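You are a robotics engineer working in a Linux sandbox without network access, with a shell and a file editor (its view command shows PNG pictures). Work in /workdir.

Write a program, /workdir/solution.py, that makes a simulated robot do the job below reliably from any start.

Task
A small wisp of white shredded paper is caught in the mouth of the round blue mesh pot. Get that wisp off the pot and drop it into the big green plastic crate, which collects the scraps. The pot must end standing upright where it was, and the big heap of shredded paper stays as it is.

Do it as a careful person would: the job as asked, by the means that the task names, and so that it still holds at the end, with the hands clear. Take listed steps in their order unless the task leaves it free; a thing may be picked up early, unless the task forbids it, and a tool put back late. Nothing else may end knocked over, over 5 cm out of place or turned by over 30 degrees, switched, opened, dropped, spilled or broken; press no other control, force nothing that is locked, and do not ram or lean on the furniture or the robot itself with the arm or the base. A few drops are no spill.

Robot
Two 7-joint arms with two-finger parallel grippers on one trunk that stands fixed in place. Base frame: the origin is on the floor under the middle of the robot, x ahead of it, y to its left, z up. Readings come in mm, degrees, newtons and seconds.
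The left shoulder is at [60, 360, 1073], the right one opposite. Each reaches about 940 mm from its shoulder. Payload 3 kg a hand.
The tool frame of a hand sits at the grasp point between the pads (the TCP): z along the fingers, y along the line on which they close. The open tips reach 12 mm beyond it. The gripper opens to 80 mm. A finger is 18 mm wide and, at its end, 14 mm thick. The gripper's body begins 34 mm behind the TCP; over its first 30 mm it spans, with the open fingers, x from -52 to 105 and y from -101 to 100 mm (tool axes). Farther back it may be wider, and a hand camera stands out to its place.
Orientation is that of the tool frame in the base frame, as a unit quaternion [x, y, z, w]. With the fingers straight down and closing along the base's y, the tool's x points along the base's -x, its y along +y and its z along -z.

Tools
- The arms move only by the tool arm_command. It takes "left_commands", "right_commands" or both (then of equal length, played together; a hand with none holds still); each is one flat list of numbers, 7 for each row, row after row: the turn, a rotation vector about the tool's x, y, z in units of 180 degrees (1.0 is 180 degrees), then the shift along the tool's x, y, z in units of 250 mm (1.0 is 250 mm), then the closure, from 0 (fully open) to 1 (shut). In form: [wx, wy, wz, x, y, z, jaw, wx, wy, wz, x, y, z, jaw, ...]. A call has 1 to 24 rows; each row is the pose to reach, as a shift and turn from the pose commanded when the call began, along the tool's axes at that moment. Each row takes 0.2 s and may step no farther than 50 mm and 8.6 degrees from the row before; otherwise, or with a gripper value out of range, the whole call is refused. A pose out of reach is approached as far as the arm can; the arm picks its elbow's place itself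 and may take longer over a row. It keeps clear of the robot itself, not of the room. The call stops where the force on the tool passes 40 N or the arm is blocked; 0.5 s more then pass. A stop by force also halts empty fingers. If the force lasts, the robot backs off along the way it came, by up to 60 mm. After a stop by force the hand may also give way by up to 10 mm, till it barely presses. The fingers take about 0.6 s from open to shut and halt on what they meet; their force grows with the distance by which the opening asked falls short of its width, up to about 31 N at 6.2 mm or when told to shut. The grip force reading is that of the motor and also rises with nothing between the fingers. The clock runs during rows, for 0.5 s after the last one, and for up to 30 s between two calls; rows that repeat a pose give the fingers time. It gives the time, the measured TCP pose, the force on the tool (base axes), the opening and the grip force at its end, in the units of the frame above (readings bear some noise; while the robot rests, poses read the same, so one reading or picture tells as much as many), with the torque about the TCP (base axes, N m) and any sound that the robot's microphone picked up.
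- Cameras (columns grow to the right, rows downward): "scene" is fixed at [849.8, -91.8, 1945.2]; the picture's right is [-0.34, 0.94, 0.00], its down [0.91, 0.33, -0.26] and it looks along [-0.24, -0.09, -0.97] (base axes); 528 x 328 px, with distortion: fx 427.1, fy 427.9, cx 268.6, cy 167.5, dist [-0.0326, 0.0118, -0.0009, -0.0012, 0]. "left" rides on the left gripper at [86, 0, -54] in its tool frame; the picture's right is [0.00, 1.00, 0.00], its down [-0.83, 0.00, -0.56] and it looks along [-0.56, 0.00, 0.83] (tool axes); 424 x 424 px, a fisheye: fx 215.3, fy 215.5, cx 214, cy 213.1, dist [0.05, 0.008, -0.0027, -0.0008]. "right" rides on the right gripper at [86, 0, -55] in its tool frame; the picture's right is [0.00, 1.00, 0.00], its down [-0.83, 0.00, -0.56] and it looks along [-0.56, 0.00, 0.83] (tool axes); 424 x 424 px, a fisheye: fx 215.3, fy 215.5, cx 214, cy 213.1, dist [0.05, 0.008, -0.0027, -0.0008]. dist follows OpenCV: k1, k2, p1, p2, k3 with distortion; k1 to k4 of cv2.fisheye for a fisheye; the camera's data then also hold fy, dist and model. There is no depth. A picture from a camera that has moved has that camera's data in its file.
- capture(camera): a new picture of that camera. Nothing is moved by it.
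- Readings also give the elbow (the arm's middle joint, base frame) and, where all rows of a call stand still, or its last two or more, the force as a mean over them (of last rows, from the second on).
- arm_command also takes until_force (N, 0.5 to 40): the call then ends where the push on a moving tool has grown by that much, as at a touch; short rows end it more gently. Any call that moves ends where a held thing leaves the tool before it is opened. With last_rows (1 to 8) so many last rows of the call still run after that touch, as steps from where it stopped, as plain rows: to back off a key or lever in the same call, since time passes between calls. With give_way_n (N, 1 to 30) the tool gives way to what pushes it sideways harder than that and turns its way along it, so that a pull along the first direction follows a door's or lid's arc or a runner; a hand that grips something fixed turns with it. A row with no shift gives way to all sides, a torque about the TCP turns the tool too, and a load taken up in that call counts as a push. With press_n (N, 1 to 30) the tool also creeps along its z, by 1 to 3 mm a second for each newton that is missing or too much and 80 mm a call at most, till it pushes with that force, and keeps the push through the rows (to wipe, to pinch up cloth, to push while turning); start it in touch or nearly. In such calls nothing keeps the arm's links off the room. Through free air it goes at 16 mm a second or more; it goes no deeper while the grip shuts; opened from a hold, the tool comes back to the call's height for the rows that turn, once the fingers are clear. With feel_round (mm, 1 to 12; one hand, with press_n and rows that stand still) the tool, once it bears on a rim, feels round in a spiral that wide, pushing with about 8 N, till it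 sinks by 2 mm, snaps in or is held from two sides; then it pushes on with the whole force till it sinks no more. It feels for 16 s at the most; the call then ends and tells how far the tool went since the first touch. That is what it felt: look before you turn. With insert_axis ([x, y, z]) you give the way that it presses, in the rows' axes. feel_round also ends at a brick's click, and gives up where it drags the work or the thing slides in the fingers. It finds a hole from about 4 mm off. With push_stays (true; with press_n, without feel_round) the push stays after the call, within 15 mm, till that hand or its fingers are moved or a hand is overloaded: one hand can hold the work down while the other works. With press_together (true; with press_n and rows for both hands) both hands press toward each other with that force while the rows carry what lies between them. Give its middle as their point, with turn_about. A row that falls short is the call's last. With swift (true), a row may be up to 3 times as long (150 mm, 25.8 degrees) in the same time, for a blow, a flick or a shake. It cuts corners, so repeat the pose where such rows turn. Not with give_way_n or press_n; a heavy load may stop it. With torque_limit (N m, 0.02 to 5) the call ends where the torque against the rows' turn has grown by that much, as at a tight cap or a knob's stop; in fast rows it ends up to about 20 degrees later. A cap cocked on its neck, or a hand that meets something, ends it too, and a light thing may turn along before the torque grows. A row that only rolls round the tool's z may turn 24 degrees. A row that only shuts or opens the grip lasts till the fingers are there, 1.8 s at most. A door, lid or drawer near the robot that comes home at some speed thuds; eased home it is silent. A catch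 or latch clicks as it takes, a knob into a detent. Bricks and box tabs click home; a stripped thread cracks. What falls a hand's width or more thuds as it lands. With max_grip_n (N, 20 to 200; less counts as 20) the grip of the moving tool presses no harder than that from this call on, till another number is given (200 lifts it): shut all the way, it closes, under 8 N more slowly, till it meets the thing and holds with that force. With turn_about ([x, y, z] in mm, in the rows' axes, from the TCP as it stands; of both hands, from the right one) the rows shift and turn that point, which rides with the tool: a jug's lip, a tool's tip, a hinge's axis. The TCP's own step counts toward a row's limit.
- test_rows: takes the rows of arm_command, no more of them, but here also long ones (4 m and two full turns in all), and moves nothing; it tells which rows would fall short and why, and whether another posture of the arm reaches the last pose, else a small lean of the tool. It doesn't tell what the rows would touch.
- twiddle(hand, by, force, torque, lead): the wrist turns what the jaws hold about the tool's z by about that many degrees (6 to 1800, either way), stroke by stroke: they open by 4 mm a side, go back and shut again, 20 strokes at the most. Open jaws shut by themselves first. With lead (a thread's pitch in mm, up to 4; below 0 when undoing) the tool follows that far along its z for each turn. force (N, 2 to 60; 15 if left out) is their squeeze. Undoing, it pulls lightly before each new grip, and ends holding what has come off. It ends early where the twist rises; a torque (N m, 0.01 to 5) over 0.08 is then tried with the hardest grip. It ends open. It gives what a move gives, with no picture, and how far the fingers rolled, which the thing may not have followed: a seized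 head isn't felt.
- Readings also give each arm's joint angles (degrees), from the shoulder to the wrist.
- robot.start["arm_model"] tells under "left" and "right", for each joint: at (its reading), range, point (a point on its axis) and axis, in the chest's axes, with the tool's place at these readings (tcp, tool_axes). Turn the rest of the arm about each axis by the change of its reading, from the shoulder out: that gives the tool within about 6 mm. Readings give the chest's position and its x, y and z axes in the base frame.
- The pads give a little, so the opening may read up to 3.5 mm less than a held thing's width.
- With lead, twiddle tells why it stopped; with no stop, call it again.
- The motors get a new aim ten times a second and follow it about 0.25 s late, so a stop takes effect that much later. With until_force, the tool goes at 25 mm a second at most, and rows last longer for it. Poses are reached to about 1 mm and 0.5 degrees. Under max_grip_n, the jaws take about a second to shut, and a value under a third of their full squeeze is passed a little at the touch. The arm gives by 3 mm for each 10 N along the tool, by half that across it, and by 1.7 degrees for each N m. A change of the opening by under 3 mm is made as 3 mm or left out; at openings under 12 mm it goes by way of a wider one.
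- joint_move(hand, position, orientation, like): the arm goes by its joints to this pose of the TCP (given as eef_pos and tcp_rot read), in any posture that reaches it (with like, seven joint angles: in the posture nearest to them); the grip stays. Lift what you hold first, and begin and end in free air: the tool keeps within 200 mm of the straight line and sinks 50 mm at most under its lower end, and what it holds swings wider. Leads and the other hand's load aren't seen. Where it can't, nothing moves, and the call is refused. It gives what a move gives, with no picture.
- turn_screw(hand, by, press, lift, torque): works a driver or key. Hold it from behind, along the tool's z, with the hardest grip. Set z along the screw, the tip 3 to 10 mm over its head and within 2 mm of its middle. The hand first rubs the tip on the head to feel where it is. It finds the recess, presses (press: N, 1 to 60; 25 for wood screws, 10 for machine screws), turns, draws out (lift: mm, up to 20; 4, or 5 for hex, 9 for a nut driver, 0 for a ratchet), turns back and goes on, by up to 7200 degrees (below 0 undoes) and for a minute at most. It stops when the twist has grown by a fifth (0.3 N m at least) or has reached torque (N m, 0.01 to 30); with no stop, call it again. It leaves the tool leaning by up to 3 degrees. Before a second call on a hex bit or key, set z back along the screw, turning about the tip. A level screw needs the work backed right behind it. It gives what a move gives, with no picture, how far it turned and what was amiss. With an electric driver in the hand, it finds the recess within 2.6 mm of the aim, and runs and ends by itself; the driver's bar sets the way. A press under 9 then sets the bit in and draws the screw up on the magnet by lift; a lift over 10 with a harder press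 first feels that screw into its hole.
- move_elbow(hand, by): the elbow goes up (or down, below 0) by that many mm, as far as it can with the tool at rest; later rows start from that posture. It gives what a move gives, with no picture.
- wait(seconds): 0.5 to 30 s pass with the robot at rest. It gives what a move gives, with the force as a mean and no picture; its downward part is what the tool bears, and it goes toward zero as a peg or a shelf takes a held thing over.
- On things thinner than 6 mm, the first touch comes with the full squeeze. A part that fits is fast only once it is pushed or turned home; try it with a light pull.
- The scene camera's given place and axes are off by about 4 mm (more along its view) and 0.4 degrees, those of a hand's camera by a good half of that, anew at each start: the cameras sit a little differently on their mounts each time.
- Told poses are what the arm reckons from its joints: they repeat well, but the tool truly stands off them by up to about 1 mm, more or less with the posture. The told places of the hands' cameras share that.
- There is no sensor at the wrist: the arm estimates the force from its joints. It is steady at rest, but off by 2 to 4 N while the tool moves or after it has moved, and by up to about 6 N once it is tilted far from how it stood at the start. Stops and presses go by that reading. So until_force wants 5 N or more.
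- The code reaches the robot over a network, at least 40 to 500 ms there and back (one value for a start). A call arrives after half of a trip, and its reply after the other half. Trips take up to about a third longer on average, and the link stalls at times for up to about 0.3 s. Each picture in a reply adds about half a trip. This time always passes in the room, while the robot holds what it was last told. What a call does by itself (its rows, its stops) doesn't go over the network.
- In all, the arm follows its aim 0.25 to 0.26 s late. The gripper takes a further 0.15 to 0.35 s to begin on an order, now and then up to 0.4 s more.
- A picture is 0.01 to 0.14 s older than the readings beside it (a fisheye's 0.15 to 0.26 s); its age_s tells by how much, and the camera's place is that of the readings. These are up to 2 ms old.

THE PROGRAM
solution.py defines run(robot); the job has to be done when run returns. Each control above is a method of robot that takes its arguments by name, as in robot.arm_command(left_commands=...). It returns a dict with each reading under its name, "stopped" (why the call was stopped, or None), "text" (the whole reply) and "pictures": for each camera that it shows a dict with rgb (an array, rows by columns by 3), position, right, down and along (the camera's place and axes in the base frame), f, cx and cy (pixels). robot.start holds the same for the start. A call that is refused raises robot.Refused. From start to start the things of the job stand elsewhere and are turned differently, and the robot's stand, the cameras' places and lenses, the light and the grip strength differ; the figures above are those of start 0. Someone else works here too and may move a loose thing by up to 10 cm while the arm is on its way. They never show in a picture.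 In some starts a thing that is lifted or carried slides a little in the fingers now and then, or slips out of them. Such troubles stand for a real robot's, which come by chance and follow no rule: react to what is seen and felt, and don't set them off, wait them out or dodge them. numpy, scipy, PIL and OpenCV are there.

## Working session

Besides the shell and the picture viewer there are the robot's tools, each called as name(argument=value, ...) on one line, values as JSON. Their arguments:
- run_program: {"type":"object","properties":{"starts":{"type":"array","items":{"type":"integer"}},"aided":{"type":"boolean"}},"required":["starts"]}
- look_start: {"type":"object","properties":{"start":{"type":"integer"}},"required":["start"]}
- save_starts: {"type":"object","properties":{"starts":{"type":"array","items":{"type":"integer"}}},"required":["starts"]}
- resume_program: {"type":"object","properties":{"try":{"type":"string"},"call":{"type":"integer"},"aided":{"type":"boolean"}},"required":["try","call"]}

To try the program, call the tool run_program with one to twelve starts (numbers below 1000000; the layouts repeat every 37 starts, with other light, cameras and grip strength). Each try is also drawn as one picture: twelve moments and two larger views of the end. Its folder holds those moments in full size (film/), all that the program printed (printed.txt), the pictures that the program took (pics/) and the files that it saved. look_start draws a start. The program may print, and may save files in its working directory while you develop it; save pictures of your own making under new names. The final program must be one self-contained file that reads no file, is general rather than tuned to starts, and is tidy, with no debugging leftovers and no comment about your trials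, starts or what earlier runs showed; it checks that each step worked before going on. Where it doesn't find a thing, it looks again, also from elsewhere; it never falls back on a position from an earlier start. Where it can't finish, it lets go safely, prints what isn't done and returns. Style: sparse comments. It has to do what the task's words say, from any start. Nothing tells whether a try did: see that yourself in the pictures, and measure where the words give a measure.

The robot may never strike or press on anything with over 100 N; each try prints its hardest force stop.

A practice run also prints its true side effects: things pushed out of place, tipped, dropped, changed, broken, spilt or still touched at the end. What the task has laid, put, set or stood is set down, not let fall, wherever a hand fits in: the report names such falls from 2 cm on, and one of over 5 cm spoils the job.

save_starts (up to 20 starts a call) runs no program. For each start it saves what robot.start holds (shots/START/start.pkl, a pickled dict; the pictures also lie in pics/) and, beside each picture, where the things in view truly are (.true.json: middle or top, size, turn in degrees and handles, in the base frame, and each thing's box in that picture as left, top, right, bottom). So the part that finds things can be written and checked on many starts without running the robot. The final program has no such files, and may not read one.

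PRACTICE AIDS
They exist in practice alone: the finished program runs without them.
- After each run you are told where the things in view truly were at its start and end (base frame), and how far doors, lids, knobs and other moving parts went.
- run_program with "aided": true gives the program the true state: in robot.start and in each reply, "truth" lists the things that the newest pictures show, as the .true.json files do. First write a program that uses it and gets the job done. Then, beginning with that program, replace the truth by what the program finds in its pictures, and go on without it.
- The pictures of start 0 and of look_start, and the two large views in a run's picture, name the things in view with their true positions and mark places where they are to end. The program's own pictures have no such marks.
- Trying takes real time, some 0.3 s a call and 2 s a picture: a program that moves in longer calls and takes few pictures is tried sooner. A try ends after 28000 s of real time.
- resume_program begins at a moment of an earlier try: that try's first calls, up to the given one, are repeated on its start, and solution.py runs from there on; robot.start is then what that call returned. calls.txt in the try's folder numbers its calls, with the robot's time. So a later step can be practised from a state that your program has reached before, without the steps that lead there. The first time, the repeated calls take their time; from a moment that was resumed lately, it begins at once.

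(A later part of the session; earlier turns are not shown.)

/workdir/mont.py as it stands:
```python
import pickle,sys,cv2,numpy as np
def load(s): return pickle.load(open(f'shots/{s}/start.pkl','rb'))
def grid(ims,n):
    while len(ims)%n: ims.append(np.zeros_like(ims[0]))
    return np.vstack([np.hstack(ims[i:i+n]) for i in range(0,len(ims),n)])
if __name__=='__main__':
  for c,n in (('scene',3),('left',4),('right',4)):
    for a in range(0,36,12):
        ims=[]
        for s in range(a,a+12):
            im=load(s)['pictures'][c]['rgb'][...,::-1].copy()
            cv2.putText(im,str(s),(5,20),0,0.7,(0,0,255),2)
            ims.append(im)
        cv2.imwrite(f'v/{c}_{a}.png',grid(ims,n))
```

View /workdir/v/scene_0.png

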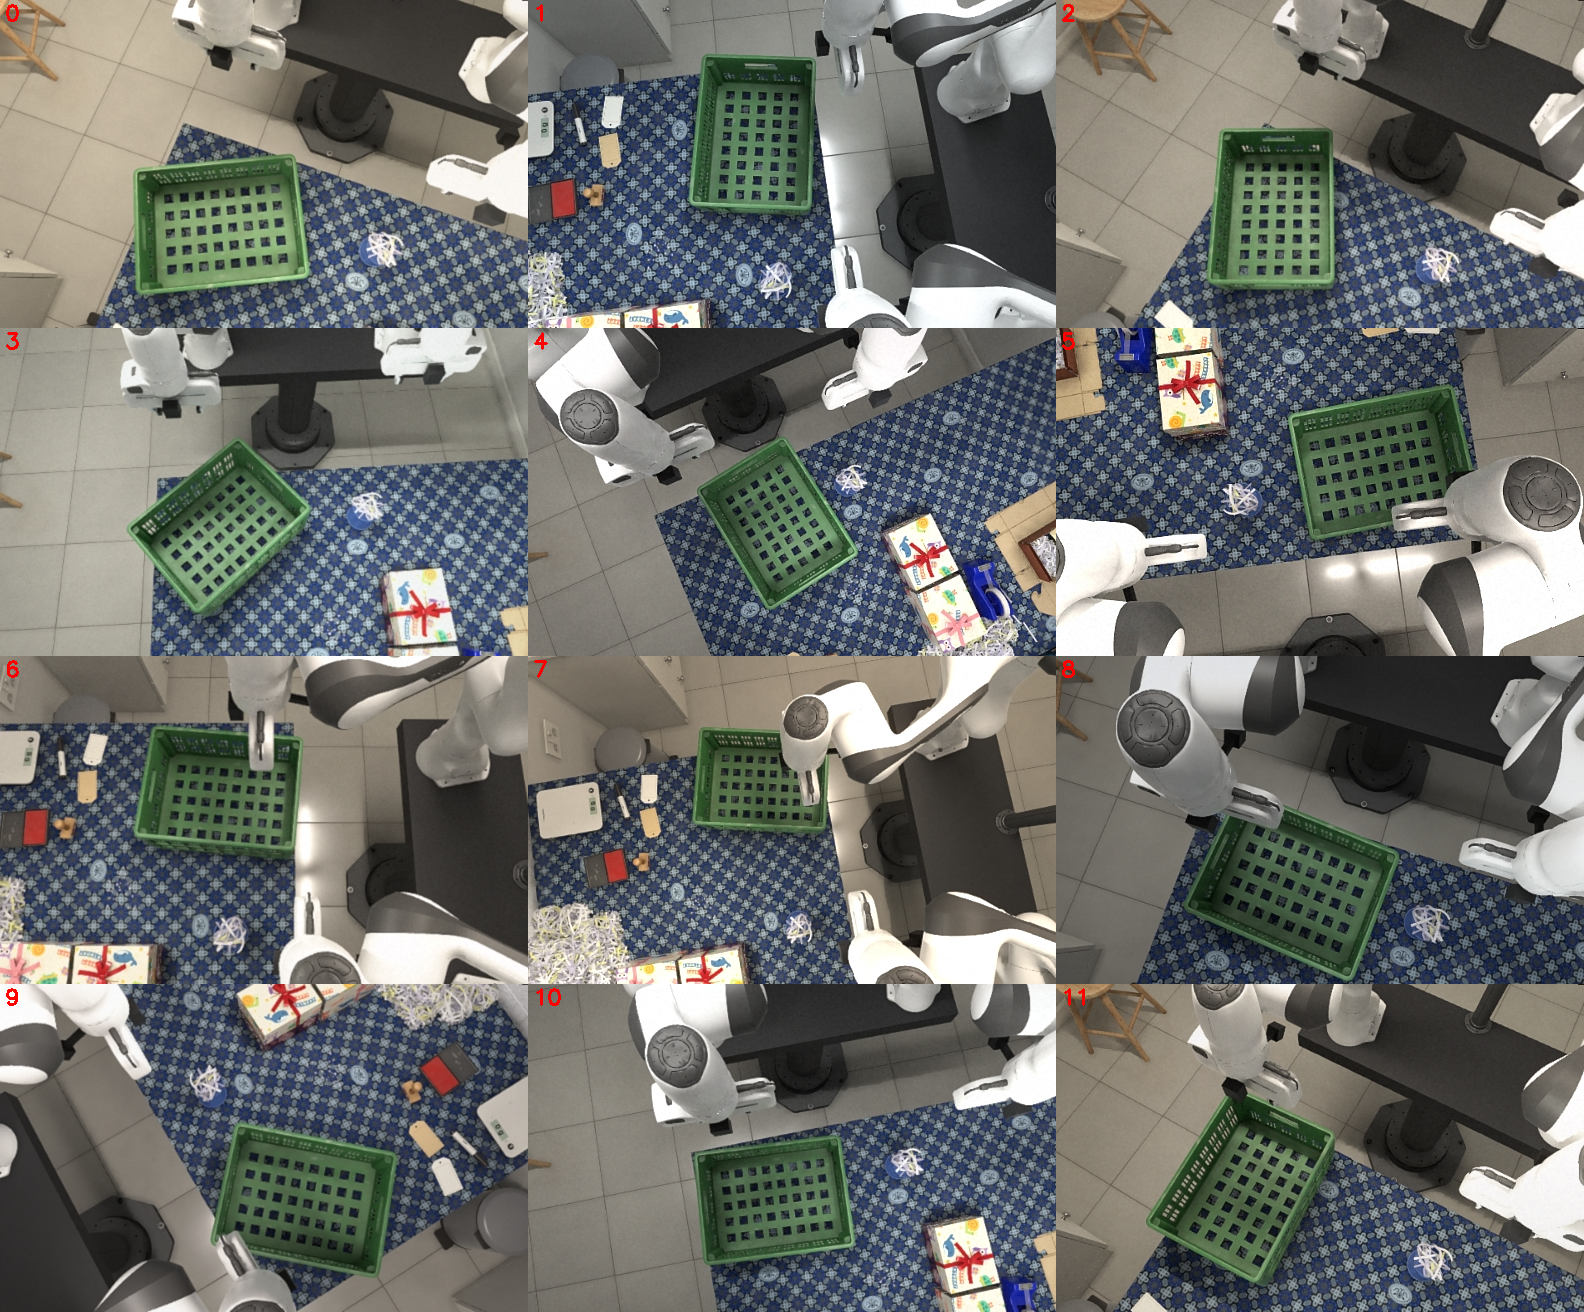

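View /workdir/v/left_0.png

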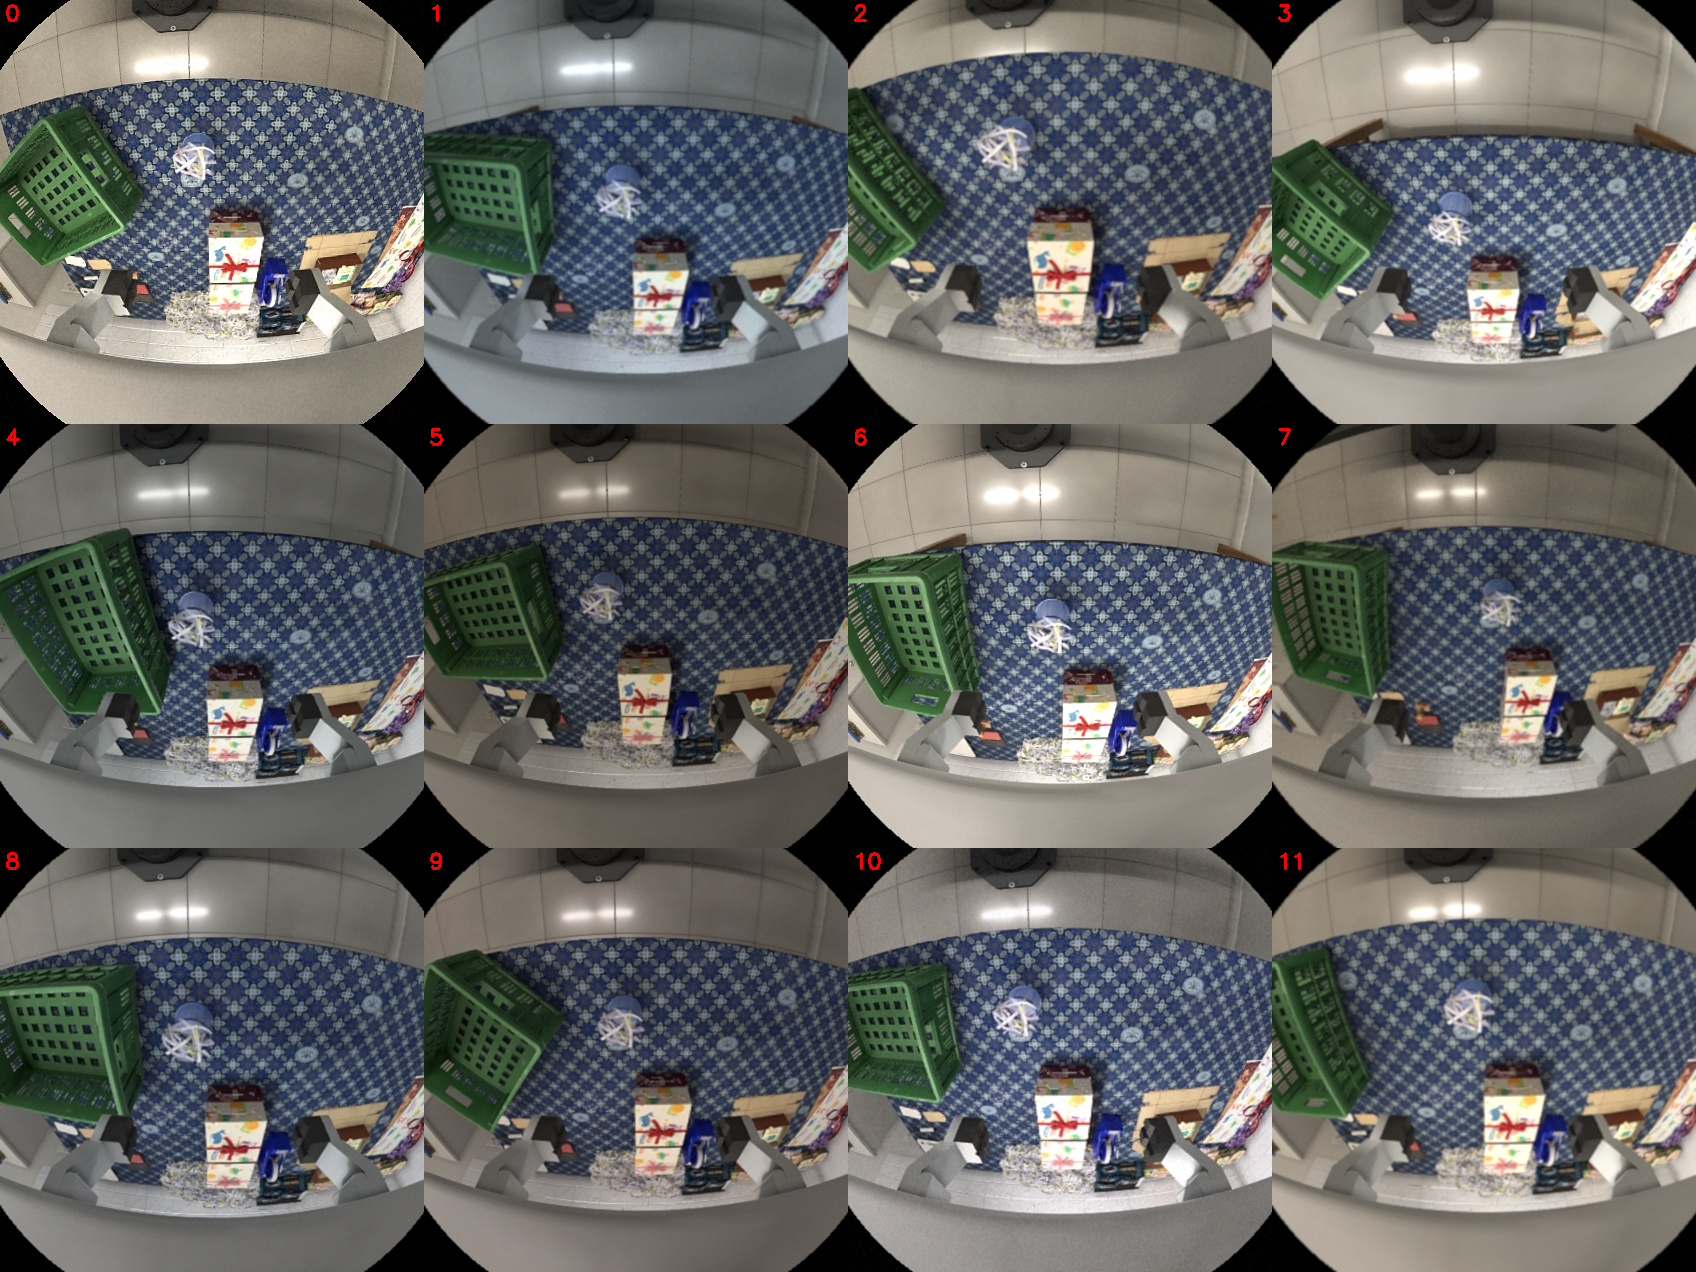

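```bash
cd /workdir; cat > solution.py <<'E'
import numpy as np, pickle
from scipy.spatial.transform import Rotation as Rot
DOWN=Rot.from_quat([0,1,0,0])
class Arm:
    def __init__(s,robot,hand):
        s.r=robot; s.h=hand; s.last=robot.start
        s.p=np.array(robot.start[hand+'_eef_pos'],float); s.R=Rot.from_quat(robot.start[hand+'_tcp_rot']); s.jaw=0
    def go(s,p,R=None,jaw=None,step=40,**kw):
        R=s.R if R is None else R
        jaw=s.jaw if jaw is None else jaw
        d=s.R.inv().apply(np.array(p,float)-s.p); w=(s.R.inv()*R).as_rotvec()
        n=max(1,int(np.ceil(max(np.linalg.norm(d)/step,np.degrees(np.linalg.norm(w))/8))))
        rows=[]
        for i in range(1,n+1):
            rows+=list(w*i/n/np.pi)+list(d*i/n/250)+[jaw]
        s.last=s.r.arm_command(**{s.h+'_commands':[float(x) for x in rows]},**kw)
        s.p=np.array(p,float); s.R=R; s.jaw=jaw
        print(s.last['text'][:900], list(s.last['pictures']))
        return s.last
def run(robot):
    T={t['name']:t for t in robot.start['truth']}
    w=np.array(T['wisp of shredded paper']['centre'])
    a=Arm(robot,'left')
    out=[]
    a.go(w+[0,0,150],DOWN); out.append(robot.capture(camera='left'))
    print(out[-1].keys(), out[-1]['text'])
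    a.go(w+[0,0,60],DOWN); out.append(robot.capture(camera='left'))
    a.go(w+[0,0,35],DOWN); out.append(robot.capture(camera='left'))
    a.go(w+[70,0,45],DOWN); out.append(robot.capture(camera='left'))
    a.go(w+[-50,0,25],DOWN); out.append(robot.capture(camera='left'))
    a.go(w+[-80,0,-20],DOWN); out.append(robot.capture(camera='left'))
    a.go(w+[-80,0,50],DOWN)
    a.go(w+[0,0,40],Rot.from_euler('z',-80,degrees=True)*DOWN); out.append(robot.capture(camera='left'))
    a.go(w+[0,0,40],DOWN)
    a.go(w+[0,0,40],Rot.from_euler('z',60,degrees=True)*DOWN); out.append(robot.capture(camera='left'))
    pickle.dump(out,open('out.pkl','wb'))
E
```

```text
(no output)
```

run_program(starts=[0], aided=true)

```text
start 0: the program ran to its end; ended at 18 s after 18 calls; force stops 0; side effects: none; picture: runs/003_start0/film.png
truly, at the start (base frame, mm): wisp of shredded paper middle [680.0, 160.0, 865.0], turned -90.0 degrees; delivery crate middle [760.0, -242.0, 845.0], turned -65.0 degrees; pen pot middle [680.0, 160.0, 809.0], turned -90.0 degrees
truly, at the end (base frame, mm): wisp of shredded paper middle [680.0, 160.0, 865.0], turned -90.0 degrees; delivery crate middle [760.0, -242.0, 845.0], turned -65.0 degrees; pen pot middle [680.0, 160.0, 809.0], turned -90.0 degrees; gift with a red bow middle [960.0, 257.0, 859.0], turned -89.0 degrees; maroon gift middle [961.0, 259.0, 792.0], turned -90.0 degrees
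ow a turn about the tool's z of: [260.0, -100.0]
chest position: [0.2, -0.0, 1073.0]
chest axes: [[1.0, 0.0, -0.0002], [0.0, 1.0, 0.0], [0.0002, 0.0, 1.0]] []
time: 12.2
left_eef_pos: [680.2, 160.0, 905.4]
left_tcp_rot: [0.643, 0.766, -0.001, -0.001]
left_contact_force: [0.4, 1.4, -0.5]
left_ft_torque: [-0.29, 0.2, -0.08]
left_gripper_width: 80.1
left_finger_force: 0.0
left_joint angles: [2.7, 30.0, 16.9, 103.3, -11.1, 48.5, -55.3]
left_elbow: [285.0, 325.8, 1307.1]
right_eef_pos: [481.5, -292.0, 1204.0]
right_tcp_rot: [0.0, 1.0, 0.0, 0.002]
right_contact_force: [-2.3, 0.1, 2.9]
right_ft_torque: [-0.14, -0.35, -0.23]
right_gripper_width: 80.1
right_finger_force: 0.0
right_joint angles: [3.7, -24.3, 4.5, 124.0, 1.8, 80.0, 7.5]
right_elbow: [5.0, -357.0, 1394.9]
left joints allow a turn about the tool's z of: [180.0, -210.0]
chest position: [-0.1, -0.0, 1073.0]
chest axes: [[1.0, 0.0, 0.0001], [0.0, 1.0, 0.0], [-0.0001, 0.0, 1.0]] []
time: 15.1
left_eef_pos: [680.2, 160.0, 905.1]
left_tcp_rot: [0.001, 1.0, 0.0, -0.001]
left_contact_force: [1.2, 0.4, -0.2]
left_ft_torque: [-0.17, 0.21, -0.07]
left_gripper_width: 80.1
left_finger_force: 0.0
left_joint angles: [14.9, 28.9, 3.2, 103.5, -2.0, 47.7, 19.0]
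left_elbow: [276.0, 298.0, 1310.1]
right_eef_pos: [481.7, -291.8, 1204.0]
right_tcp_rot: [0.0, 1.0, 0.0, 0.002]
right_contact_force: [-1.7, 0.3, 3.0]
right_ft_torque: [-0.13, -0.31, -0.18]
right_gripper_width: 80.1
right_finger_force: 0.1
right_joint angles: [3.7, -24.2, 4.5, 124.0, 1.8, 80.0, 7.5]
right_elbow: [5.0, -357.0, 1394.9]
left joints allow a turn about the tool's z of: [260.0, -130.0]
chest position: [-0.0, 0.1, 1073.0]
chest axes: [[1.0, 0.0, 0.0], [0.0, 1.0, -0.0001], [0.0, 0.0001, 1.0]] []
time: 17.3
left_eef_pos: [679.8, 159.8, 905.4]
left_tcp_rot: [-0.501, 0.866, 0.0, -0.001]
left_contact_force: [1.5, 0.6, 0.2]
left_ft_torque: [-0.09, 0.1, -0.08]
left_gripper_width: 80.1
left_finger_force: 0.0
left_joint angles: [24.2, 29.0, -7.0, 103.5, 4.6, 47.9, 75.1]
left_elbow: [269.0, 277.0, 1310.1]
right_eef_pos: [481.6, -291.9, 1204.0]
right_tcp_rot: [0.0, 1.0, 0.0, 0.002]
right_contact_force: [-1.9, 0.2, 2.9]
right_ft_torque: [-0.13, -0.35, -0.19]
right_gripper_width: 80.1
right_finger_force: 0.0
right_joint angles: [3.7, -24.2, 4.5, 124.0, 1.8, 80.0, 7.5]
right_elbow: [5.0, -357.0, 1394.9]
left joints allow a turn about the tool's z of: [320.0, -70.0]
chest position: [-0.0, -0.0, 1073.0]
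chest axes: [[1.0, 0.0, 0.0], [0.0, 1.0, 0.0], [0.0, 0.0, 1.0]] []
```

```bash
cd /workdir; ls -R runs/003_start0 | head -60; head -60 runs/003_start0/printed.txt; cat runs/003_start0/calls.txt | cut -c1-200; python3 -c "
import pickle,cv2,numpy as np
from mont import grid
o=pickle.load(open('runs/003_start0/out.pkl','rb'))
print(o[0].keys()); print(o[0]['truth'])
ims=[cv2.resize(x['pictures']['left']['rgb'][...,::-1],None,fx=1.1,fy=1.1,interpolation=cv2.INTER_CUBIC) for x in o]
cv2.imwrite('v/a.png',grid(ims,4))
"
```

```text
runs/003_start0:
calls.txt
film
film.png
out.pkl
pics
printed.txt
solution.py

runs/003_start0/film:
00_0s.png
01_0s.png
02_6s.png
03_6s.png
04_6s.png
05_12s.png
06_12s.png
07_17s.png
08_17s.png
09_17s.png
10_18s.png
11_18s.png

runs/003_start0/pics:
000_left.json
000_left.png
000_right.json
000_right.png
000_scene.json
000_scene.png
002_left.json
002_left.png
004_left.json
004_left.png
006_left.json
006_left.png
009_left.json
009_left.png
011_left.json
011_left.png
013_left.json
013_left.png
017_left.json
017_left.png
021_left.json
021_left.png
time: 1.9
left_eef_pos: [680.1, 159.5, 1015.4]
left_tcp_rot: [0.001, 1.0, 0.0, 0.0]
left_contact_force: [0.6, -0.4, -0.1]
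left_ft_torque: [0.0, 0.08, -0.24]
left_gripper_width: 80.1
left_finger_force: 0.2
left_joint angles: [12.9, 20.8, 5.7, 98.8, -2.3, 60.6, 19.3]
left_elbow: [242.2, 309.9, 1339.1]
right_eef_pos: [481.8, -291.9, 1204.0]
right_tcp_rot: [0.0, 1.0, 0.0, 0.002]
right_contact_force: [-1.4, 0.5, 0.0]
right_ft_torque: [-0.24, -0.08, -0.15]
right_gripper_width: 80.1
right_finger_force: 0.3
right_joint angles: [3.7, -24.3, 4.5, 124.0, 1.8, 79.9, 7.5]
right_elbow: [5.0, -357.0, 1394.9]
left joints allow a turn about the tool's z of: [260.0, -100.0]
chest position: [0.2, -0.0, 1073.0]
chest axes: [[1.0, -0.0001, -0.0002], [0.0001, 1.0, 0.0], [0.0002, 0.0, 1.0]] []
dict_keys(['stopped', 'text', 'taken', 'truth', 'pictures']) taken
time: 3.3
left_eef_pos: [679.9, 160.2, 925.0]
left_tcp_rot: [0.001, 1.0, 0.0, 0.0]
left_contact_force: [0.6, -0.2, -0.3]
left_ft_torque: [0.01, 0.3, -0.11]
left_gripper_width: 80.1
left_finger_force: 0.0
left_joint angles: [13.1, 27.1, 5.3, 103.2, -3.2, 49.8, 19.8]
left_elbow: [269.9, 303.1, 1317.0]
right_eef_pos: [481.5, -292.0, 1204.1]
right_tcp_rot: [0.0, 1.0, 0.0, 0.002]
right_contact_force: [-0.8, -0.6, -0.3]
right_ft_torque: [-0.09, 0.02, -0.27]
right_gripper_width: 80.1
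right_finger_force: 0.0
right_joint angles: [3.7, -24.3, 4.5, 124.0, 1.8, 80.0, 7.5]
right_elbow: [5.0, -357.0, 1394.9]
left joints allow a turn about the tool's z of: [260.0, -130.0]
chest position: [-0.1, -0.1, 1073.0]
chest axes: [[1.0, 0.0, 0.0001], [0.0, 1.0, 0.0001], [-0.0001, -0.0001, 1.0]] []
time: 4.4
left_eef_pos: [680.1, 160.0, 899.8]
left_tcp_rot: [0.001, 1.0, 0.0, 0.0]
left_contact_force: [1.8, -0.2, -0.5]
left_ft_torque: [0.02, 0.22, -0.12]
left_gripper_width: 80.1
left_finger_force: 0.0
left_joint angles: [13.2, 29.3, 5.1, 103.7, -3.4, 47.1, 20.0]
left_elbow: [279.1, 301.0, 1308.1]
right_eef_pos: [481.6, -291.9, 1204.0]
right_tcp_rot: [0.0, 1.0, 0.0, 0.002]
right_contact_force: [-2.1, -0.3, -0.3]
right_ft_torque: [-0.1, -0.12, -0.13]
right_gripper_width: 80.1
right_finger_force: 0.0
right_joint angles: [3.7, -24.3, 4.5, 124.0, 1.8, 80.0, 7.5]
right_elbow: [5.0, -357.0, 1394.9]
left joints allow a turn about the tool's z of: [260.0, -130.0]
chest position: [0.1, -0.0, 1073.0]
1 1.9 s arm_command
2 2.0 s capture
3 3.3 s arm_command
4 3.4 s capture
5 4.4 s arm_command
6 4.5 s capture
7 5.5 s arm_command
8 5.6 s capture
9 7.1 s arm_command
10 7.2 s capture
11 8.2 s arm_command
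12 8.3 s capture
13 9.4 s arm_command
14 12.2 s arm_command
15 12.3 s capture
16 15.1 s arm_command
17 17.3 s arm_command
18 17.4 s capture
dict_keys(['stopped', 'text', 'taken', 'truth', 'pictures'])
[{'name': 'wisp of shredded paper', 'centre': [680.0, 160.0, 865.0], 'size': [76.0, 67.0, 22.0], 'yaw': -90.0, 'tilt': 0, 'foot_top_z': [854.0, 876.0]}, {'name': 'delivery crate', 'centre': [760.0, -242.0, 845.0], 'size': [400.0, 300.0, 170.0], 'yaw': -65.0, 'tilt': 0, 'foot_top_z': [760.0, 930.0], 'handles': [[676.0, -66.0, 915.0], [844.0, -418.0, 915.0]]}, {'name': 'pen pot', 'centre': [680.0, 160.0, 809.0], 'size': [80.0, 80.0, 98.0], 'yaw': -90.0, 'tilt': 0, 'foot_top_z': [760.0, 858.0]}, {'name': 'gift with a red bow', 'centre': [960.0, 257.0, 859.0], 'size': [140.0, 181.0, 71.0], 'yaw': -89.0, 'tilt': 0, 'foot_top_z': [824.0, 895.0]}, {'name': 'maroon gift', 'centre': [961.0, 259.0, 792.0], 'size': [140.0, 181.0, 64.0], 'yaw': -90.0, 'tilt': 0, 'foot_top_z': [760.0, 824.0]}]
```

View /workdir/v/a.png

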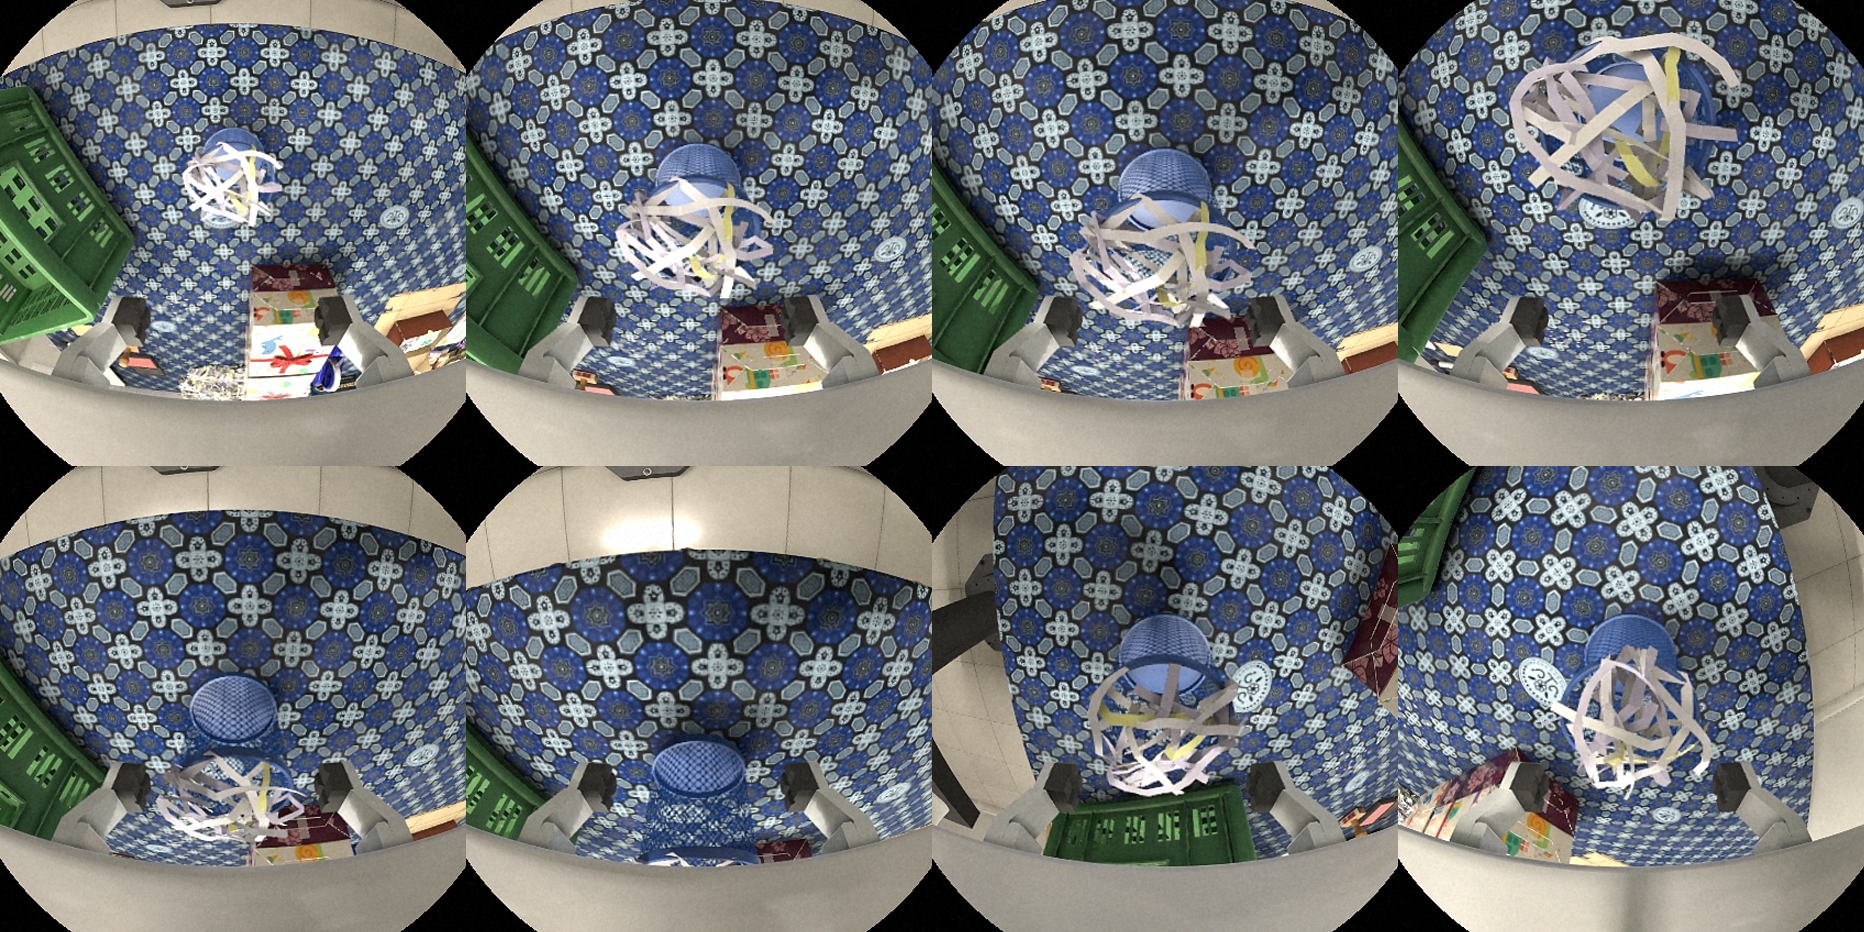

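```bash
cd /workdir; cat > base.py <<'E'
import numpy as np, pickle
from scipy.spatial.transform import Rotation as Rot
DOWN=Rot.from_quat([0,1,0,0])
def yawed(a): return Rot.from_euler('z',a,degrees=True)*DOWN
class Arm:
    def __init__(s,robot,hand):
        s.r=robot; s.h=hand; s.last=robot.start
        s.p=np.array(robot.start[hand+'_eef_pos'],float); s.R=Rot.from_quat(robot.start[hand+'_tcp_rot']); s.jaw=0
    def go(s,p=None,R=None,jaw=None,step=40,hold=0,**kw):
        p=s.p if p is None else p
        R=s.R if R is None else R
        jaw=s.jaw if jaw is None else jaw
        d=s.R.inv().apply(np.array(p,float)-s.p); w=(s.R.inv()*R).as_rotvec()
        n=max(1,int(np.ceil(max(np.linalg.norm(d)/step,np.degrees(np.linalg.norm(w))/8))))
        rows=[]
        for i in list(range(1,n+1))+[n]*hold:
            rows+=list(w*i/n/np.pi)+list(d*i/n/250)+[jaw]
        s.last=L=s.r.arm_command(**{s.h+'_commands':[float(x) for x in rows]},**kw)
        s.p=np.array(p,float); s.R=R; s.jaw=jaw
        h=s.h
        if L['stopped']:
            s.p=np.array(L[h+'_eef_pos']); s.R=Rot.from_quat(L[h+'_tcp_rot'])
        print(L['time'],L[h+'_eef_pos'],L[h+'_contact_force'],'w',L[h+'_gripper_width'],L[h+'_finger_force'],L['stopped'],[ (k,v) for k,v in L.items() if 'sound' in k])
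        return s.last
    def see(s,out):
        c=s.r.capture(camera=s.h); out.append(c)
        for t in c.get('truth',[]):
            if t['name'][:3] in('wis','pen'): print('     ',t)
E
cat base.py > solution.py; cat >> solution.py <<'E'
def run(robot):
    T={t['name']:t for t in robot.start['truth']}
    w=np.array(T['wisp of shredded paper']['centre'])
    a=Arm(robot,'left')
    out=[]
    a.go(w+[0,0,60],yawed(-90)); a.see(out)
    a.go([w[0],w[1],875],until_force=5); a.see(out)
    for j in (0.15,0.25,0.4,0.6,1.0):
        a.go(jaw=j,hold=4,max_grip_n=20); a.see(out)
    a.go(a.p+[0,0,20],step=5); a.see(out)
    a.go(a.p+[0,0,100],step=20); a.see(out)
    print(a.last['text'])
    a.go(a.p+[0,130,0],step=20); a.see(out)
    a.go(a.p+[0,0,-170],step=20); a.see(out)
    a.go(jaw=0,hold=4); a.see(out)
    print(a.last['text'])
    pickle.dump(out,open('out.pkl','wb'))
E
cat > show.py <<'E'
import pickle,cv2,numpy as np,sys
from mont import grid
o=pickle.load(open(sys.argv[1]+'/out.pkl','rb'))
ims=[list(x['pictures'].values())[0]['rgb'][...,::-1] for x in o]
cv2.imwrite('v/a.png',grid(ims,4))
E
```

```text
(no output)
```

run_program(starts=[0], aided=true)

```text
start 0: the program ran to its end; ended at 29 s after 24 calls; force stops 0; side effects: none; picture: runs/004_start0/film.png
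truly, at the start (base frame, mm): wisp of shredded paper middle [680.0, 160.0, 865.0], turned -90.0 degrees; delivery crate middle [760.0, -242.0, 845.0], turned -65.0 degrees; pen pot middle [680.0, 160.0, 809.0], turned -90.0 degrees
truly, at the end (base frame, mm): wisp of shredded paper middle [665.0, 292.0, 780.0]; delivery crate middle [760.0, -242.0, 845.0], turned -65.0 degrees; pen pot middle [680.0, 160.0, 809.0], turned -90.0 degrees; gift with a red bow middle [960.0, 257.0, 859.0], turned -89.0 degrees; maroon gift middle [961.0, 259.0, 792.0], turned -90.0 degrees; upper blank right front tab middle [1009.0, 559.0, 762.0], turned to -0.0 degrees (shut 90.0, open 0.0)
truly, parts that move: upper blank right front tab turns from 90 (shut) to 0 (open) degrees: -0 at the start, -0 to -0 on the way, -0 at the end; lower blank right front tab turns from 90 (shut) to 0 (open) degrees: -0 at the start, -0 to -0 on the way, -0 at the end
-291.9, 1204.0]
right_tcp_rot: [0.0, 1.0, 0.0, 0.002]
right_contact_force: [-0.6, 0.9, -0.9]
right_ft_torque: [-0.15, 0.09, -0.1]
right_gripper_width: 80.1
right_finger_force: 0.1
right_joint angles: [3.7, -24.2, 4.5, 124.0, 1.8, 80.0, 7.5]
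right_elbow: [5.0, -357.0, 1394.9]
left joints allow a turn about the tool's z of: [170.0, -200.0]
chest position: [0.1, -0.0, 1073.0]
chest axes: [[1.0, 0.0, -0.0001], [0.0, 1.0, 0.0], [0.0001, 0.0, 1.0]]
23.7 [679.9, 290.1, 995.3] [0.5, -0.4, -0.5] w 2.0 18.6 None []
      {'name': 'wisp of shredded paper', 'centre': [679.0, 298.0, 998.0], 'corners': [[703.0, 333.0, 995.0], [657.0, 340.0, 991.0], [673.0, 255.0, 1004.0], [690.0, 252.0, 994.0]], 'top_z': 1019.0}
      {'name': 'pen pot', 'centre': [680.0, 160.0, 809.0], 'size': [80.0, 80.0, 98.0], 'yaw': -90.0, 'tilt': 0, 'foot_top_z': [760.0, 858.0]}
26.2 [680.0, 289.8, 825.5] [-0.2, -0.3, -0.3] w 2.0 18.9 None []
      {'name': 'wisp of shredded paper', 'centre': [679.0, 299.0, 828.0], 'corners': [[703.0, 333.0, 824.0], [657.0, 341.0, 820.0], [672.0, 254.0, 827.0], [689.0, 250.0, 829.0]], 'top_z': 851.0}
      {'name': 'pen pot', 'centre': [680.0, 160.0, 809.0], 'size': [80.0, 80.0, 98.0], 'yaw': -90.0, 'tilt': 0, 'foot_top_z': [760.0, 858.0]}
28.6 [680.3, 290.1, 825.3] [0.0, -0.1, -0.2] w 80.1 0.0 None []
      {'name': 'wisp of shredded paper', 'centre': [665.0, 292.0, 780.0], 'corners': [[699.0, 262.0, 782.0], [697.0, 331.0, 775.0], [637.0, 335.0, 780.0], [641.0, 250.0, 781.0]], 'top_z': 800.0}
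      {'name': 'pen pot', 'centre': [680.0, 160.0, 809.0], 'size': [80.0, 80.0, 98.0], 'yaw': -90.0, 'tilt': 0, 'foot_top_z': [760.0, 858.0]}
time: 28.6
left_eef_pos: [680.3, 290.1, 825.3]
left_tcp_rot: [0.707, 0.708, 0.001, 0.0]
left_contact_force: [0.0, -0.1, -0.2]
left_mean force: [0.11, -0.12, -0.1]
left_ft_torque: [-0.15, -0.07, -0.09]
left_gripper_width: 80.1
left_finger_force: 0.0
left_joint angles: [-1.1, 33.5, 7.7, 110.3, -7.3, 36.7, -78.7]
left_elbow: [303.0, 354.0, 1291.2]
right_eef_pos: [481.6, -291.9, 1204.0]
right_tcp_rot: [0.0, 1.0, 0.0, 0.002]
right_contact_force: [0.0, 1.3, 0.6]
right_mean force: [0.14, 1.32, 0.69]
right_ft_torque: [-0.23, 0.11, -0.08]
right_gripper_width: 80.1
right_finger_force: 0.0
right_joint angles: [3.7, -24.2, 4.5, 124.0, 1.8, 80.0, 7.5]
right_elbow: [5.0, -357.0, 1394.9]
left joints allow a turn about the tool's z of: [160.0, -230.0]
chest position: [-0.0, -0.0, 1073.0]
chest axes: [[1.0, 0.0, 0.0], [0.0, 1.0, 0.0], [0.0, 0.0, 1.0]]
```

```bash
cd /workdir; grep -E "^[0-9]|wisp" runs/004_start0/printed.txt | cut -c1-260; python3 show.py runs/004_start0
```

```text
3.0 [680.4, 160.2, 925.9] [-0.7, -0.3, 0.2] w 80.1 0.1 None []
      {'name': 'wisp of shredded paper', 'centre': [680.0, 160.0, 865.0], 'size': [76.0, 67.0, 22.0], 'yaw': -90.0, 'tilt': 0, 'foot_top_z': [854.0, 876.0]}
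5.7 [680.0, 159.8, 874.8] [0.4, 1.0, 0.9] w 80.1 0.0 None []
      {'name': 'wisp of shredded paper', 'centre': [680.0, 160.0, 865.0], 'size': [76.0, 67.0, 22.0], 'yaw': -90.0, 'tilt': 0, 'foot_top_z': [854.0, 876.0]}
8.1 [680.0, 159.9, 874.9] [0.3, 1.0, 0.8] w 68.0 0.1 None []
      {'name': 'wisp of shredded paper', 'centre': [680.0, 160.0, 865.0], 'size': [76.0, 67.0, 22.0], 'yaw': -90.0, 'tilt': 0, 'foot_top_z': [854.0, 876.0]}
10.4 [680.0, 159.8, 875.0] [0.2, 1.2, 0.8] w 59.2 0.4 None []
      {'name': 'wisp of shredded paper', 'centre': [680.0, 165.0, 872.0], 'corners': [[718.0, 134.0, 877.0], [713.0, 202.0, 870.0], [654.0, 209.0, 877.0], [653.0, 125.0, 865.0]], 'top_z': 888.0}
12.8 [680.0, 159.8, 874.9] [0.1, 0.9, 0.8] w 47.3 0.5 None []
      {'name': 'wisp of shredded paper', 'centre': [681.0, 167.0, 876.0], 'corners': [[714.0, 138.0, 871.0], [710.0, 207.0, 862.0], [651.0, 208.0, 881.0], [672.0, 119.0, 874.0]], 'top_z': 893.0}
15.3 [680.0, 159.8, 874.9] [0.3, 1.3, 0.7] w 30.6 0.1 None []
      {'name': 'wisp of shredded paper', 'centre': [683.0, 169.0, 878.0], 'corners': [[712.0, 206.0, 873.0], [652.0, 206.0, 882.0], [667.0, 127.0, 872.0], [700.0, 128.0, 896.0]], 'top_z': 897.0}
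18.3 [679.9, 159.8, 874.9] [0.2, 1.1, 0.6] w 2.0 19.4 None []
      {'name': 'wisp of shredded paper', 'centre': [677.0, 168.0, 877.0], 'corners': [[690.0, 132.0, 885.0], [704.0, 202.0, 872.0], [651.0, 202.0, 870.0], [669.0, 124.0, 878.0]], 'top_z': 899.0}
19.8 [680.0, 159.8, 894.9] [0.2, 1.0, -1.4] w 2.0 19.1 None []
      {'name': 'wisp of shredded paper', 'centre': [678.0, 168.0, 897.0], 'corners': [[702.0, 203.0, 893.0], [656.0, 209.0, 892.0], [665.0, 130.0, 904.0], [680.0, 120.0, 893.0]], 'top_z': 919.0}
21.6 [680.1, 160.6, 995.2] [0.1, -0.6, -2.0] w 2.0 18.5 None []
      {'name': 'wisp of shredded paper', 'centre': [678.0, 168.0, 998.0], 'corners': [[702.0, 204.0, 993.0], [655.0, 209.0, 994.0], [667.0, 129.0, 1003.0], [683.0, 121.0, 993.0]], 'top_z': 1020.0}
23.7 [679.9, 290.1, 995.3] [0.5, -0.4, -0.5] w 2.0 18.6 None []
      {'name': 'wisp of shredded paper', 'centre': [679.0, 298.0, 998.0], 'corners': [[703.0, 333.0, 995.0], [657.0, 340.0, 991.0], [673.0, 255.0, 1004.0], [690.0, 252.0, 994.0]], 'top_z': 1019.0}
26.2 [680.0, 289.8, 825.5] [-0.2, -0.3, -0.3] w 2.0 18.9 None []
      {'name': 'wisp of shredded paper', 'centre': [679.0, 299.0, 828.0], 'corners': [[703.0, 333.0, 824.0], [657.0, 341.0, 820.0], [672.0, 254.0, 827.0], [689.0, 250.0, 829.0]], 'top_z': 851.0}
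28.6 [680.3, 290.1, 825.3] [0.0, -0.1, -0.2] w 80.1 0.0 None []
      {'name': 'wisp of shredded paper', 'centre': [665.0, 292.0, 780.0], 'corners': [[699.0, 262.0, 782.0], [697.0, 331.0, 775.0], [637.0, 335.0, 780.0], [641.0, 250.0, 781.0]], 'top_z': 800.0}
```

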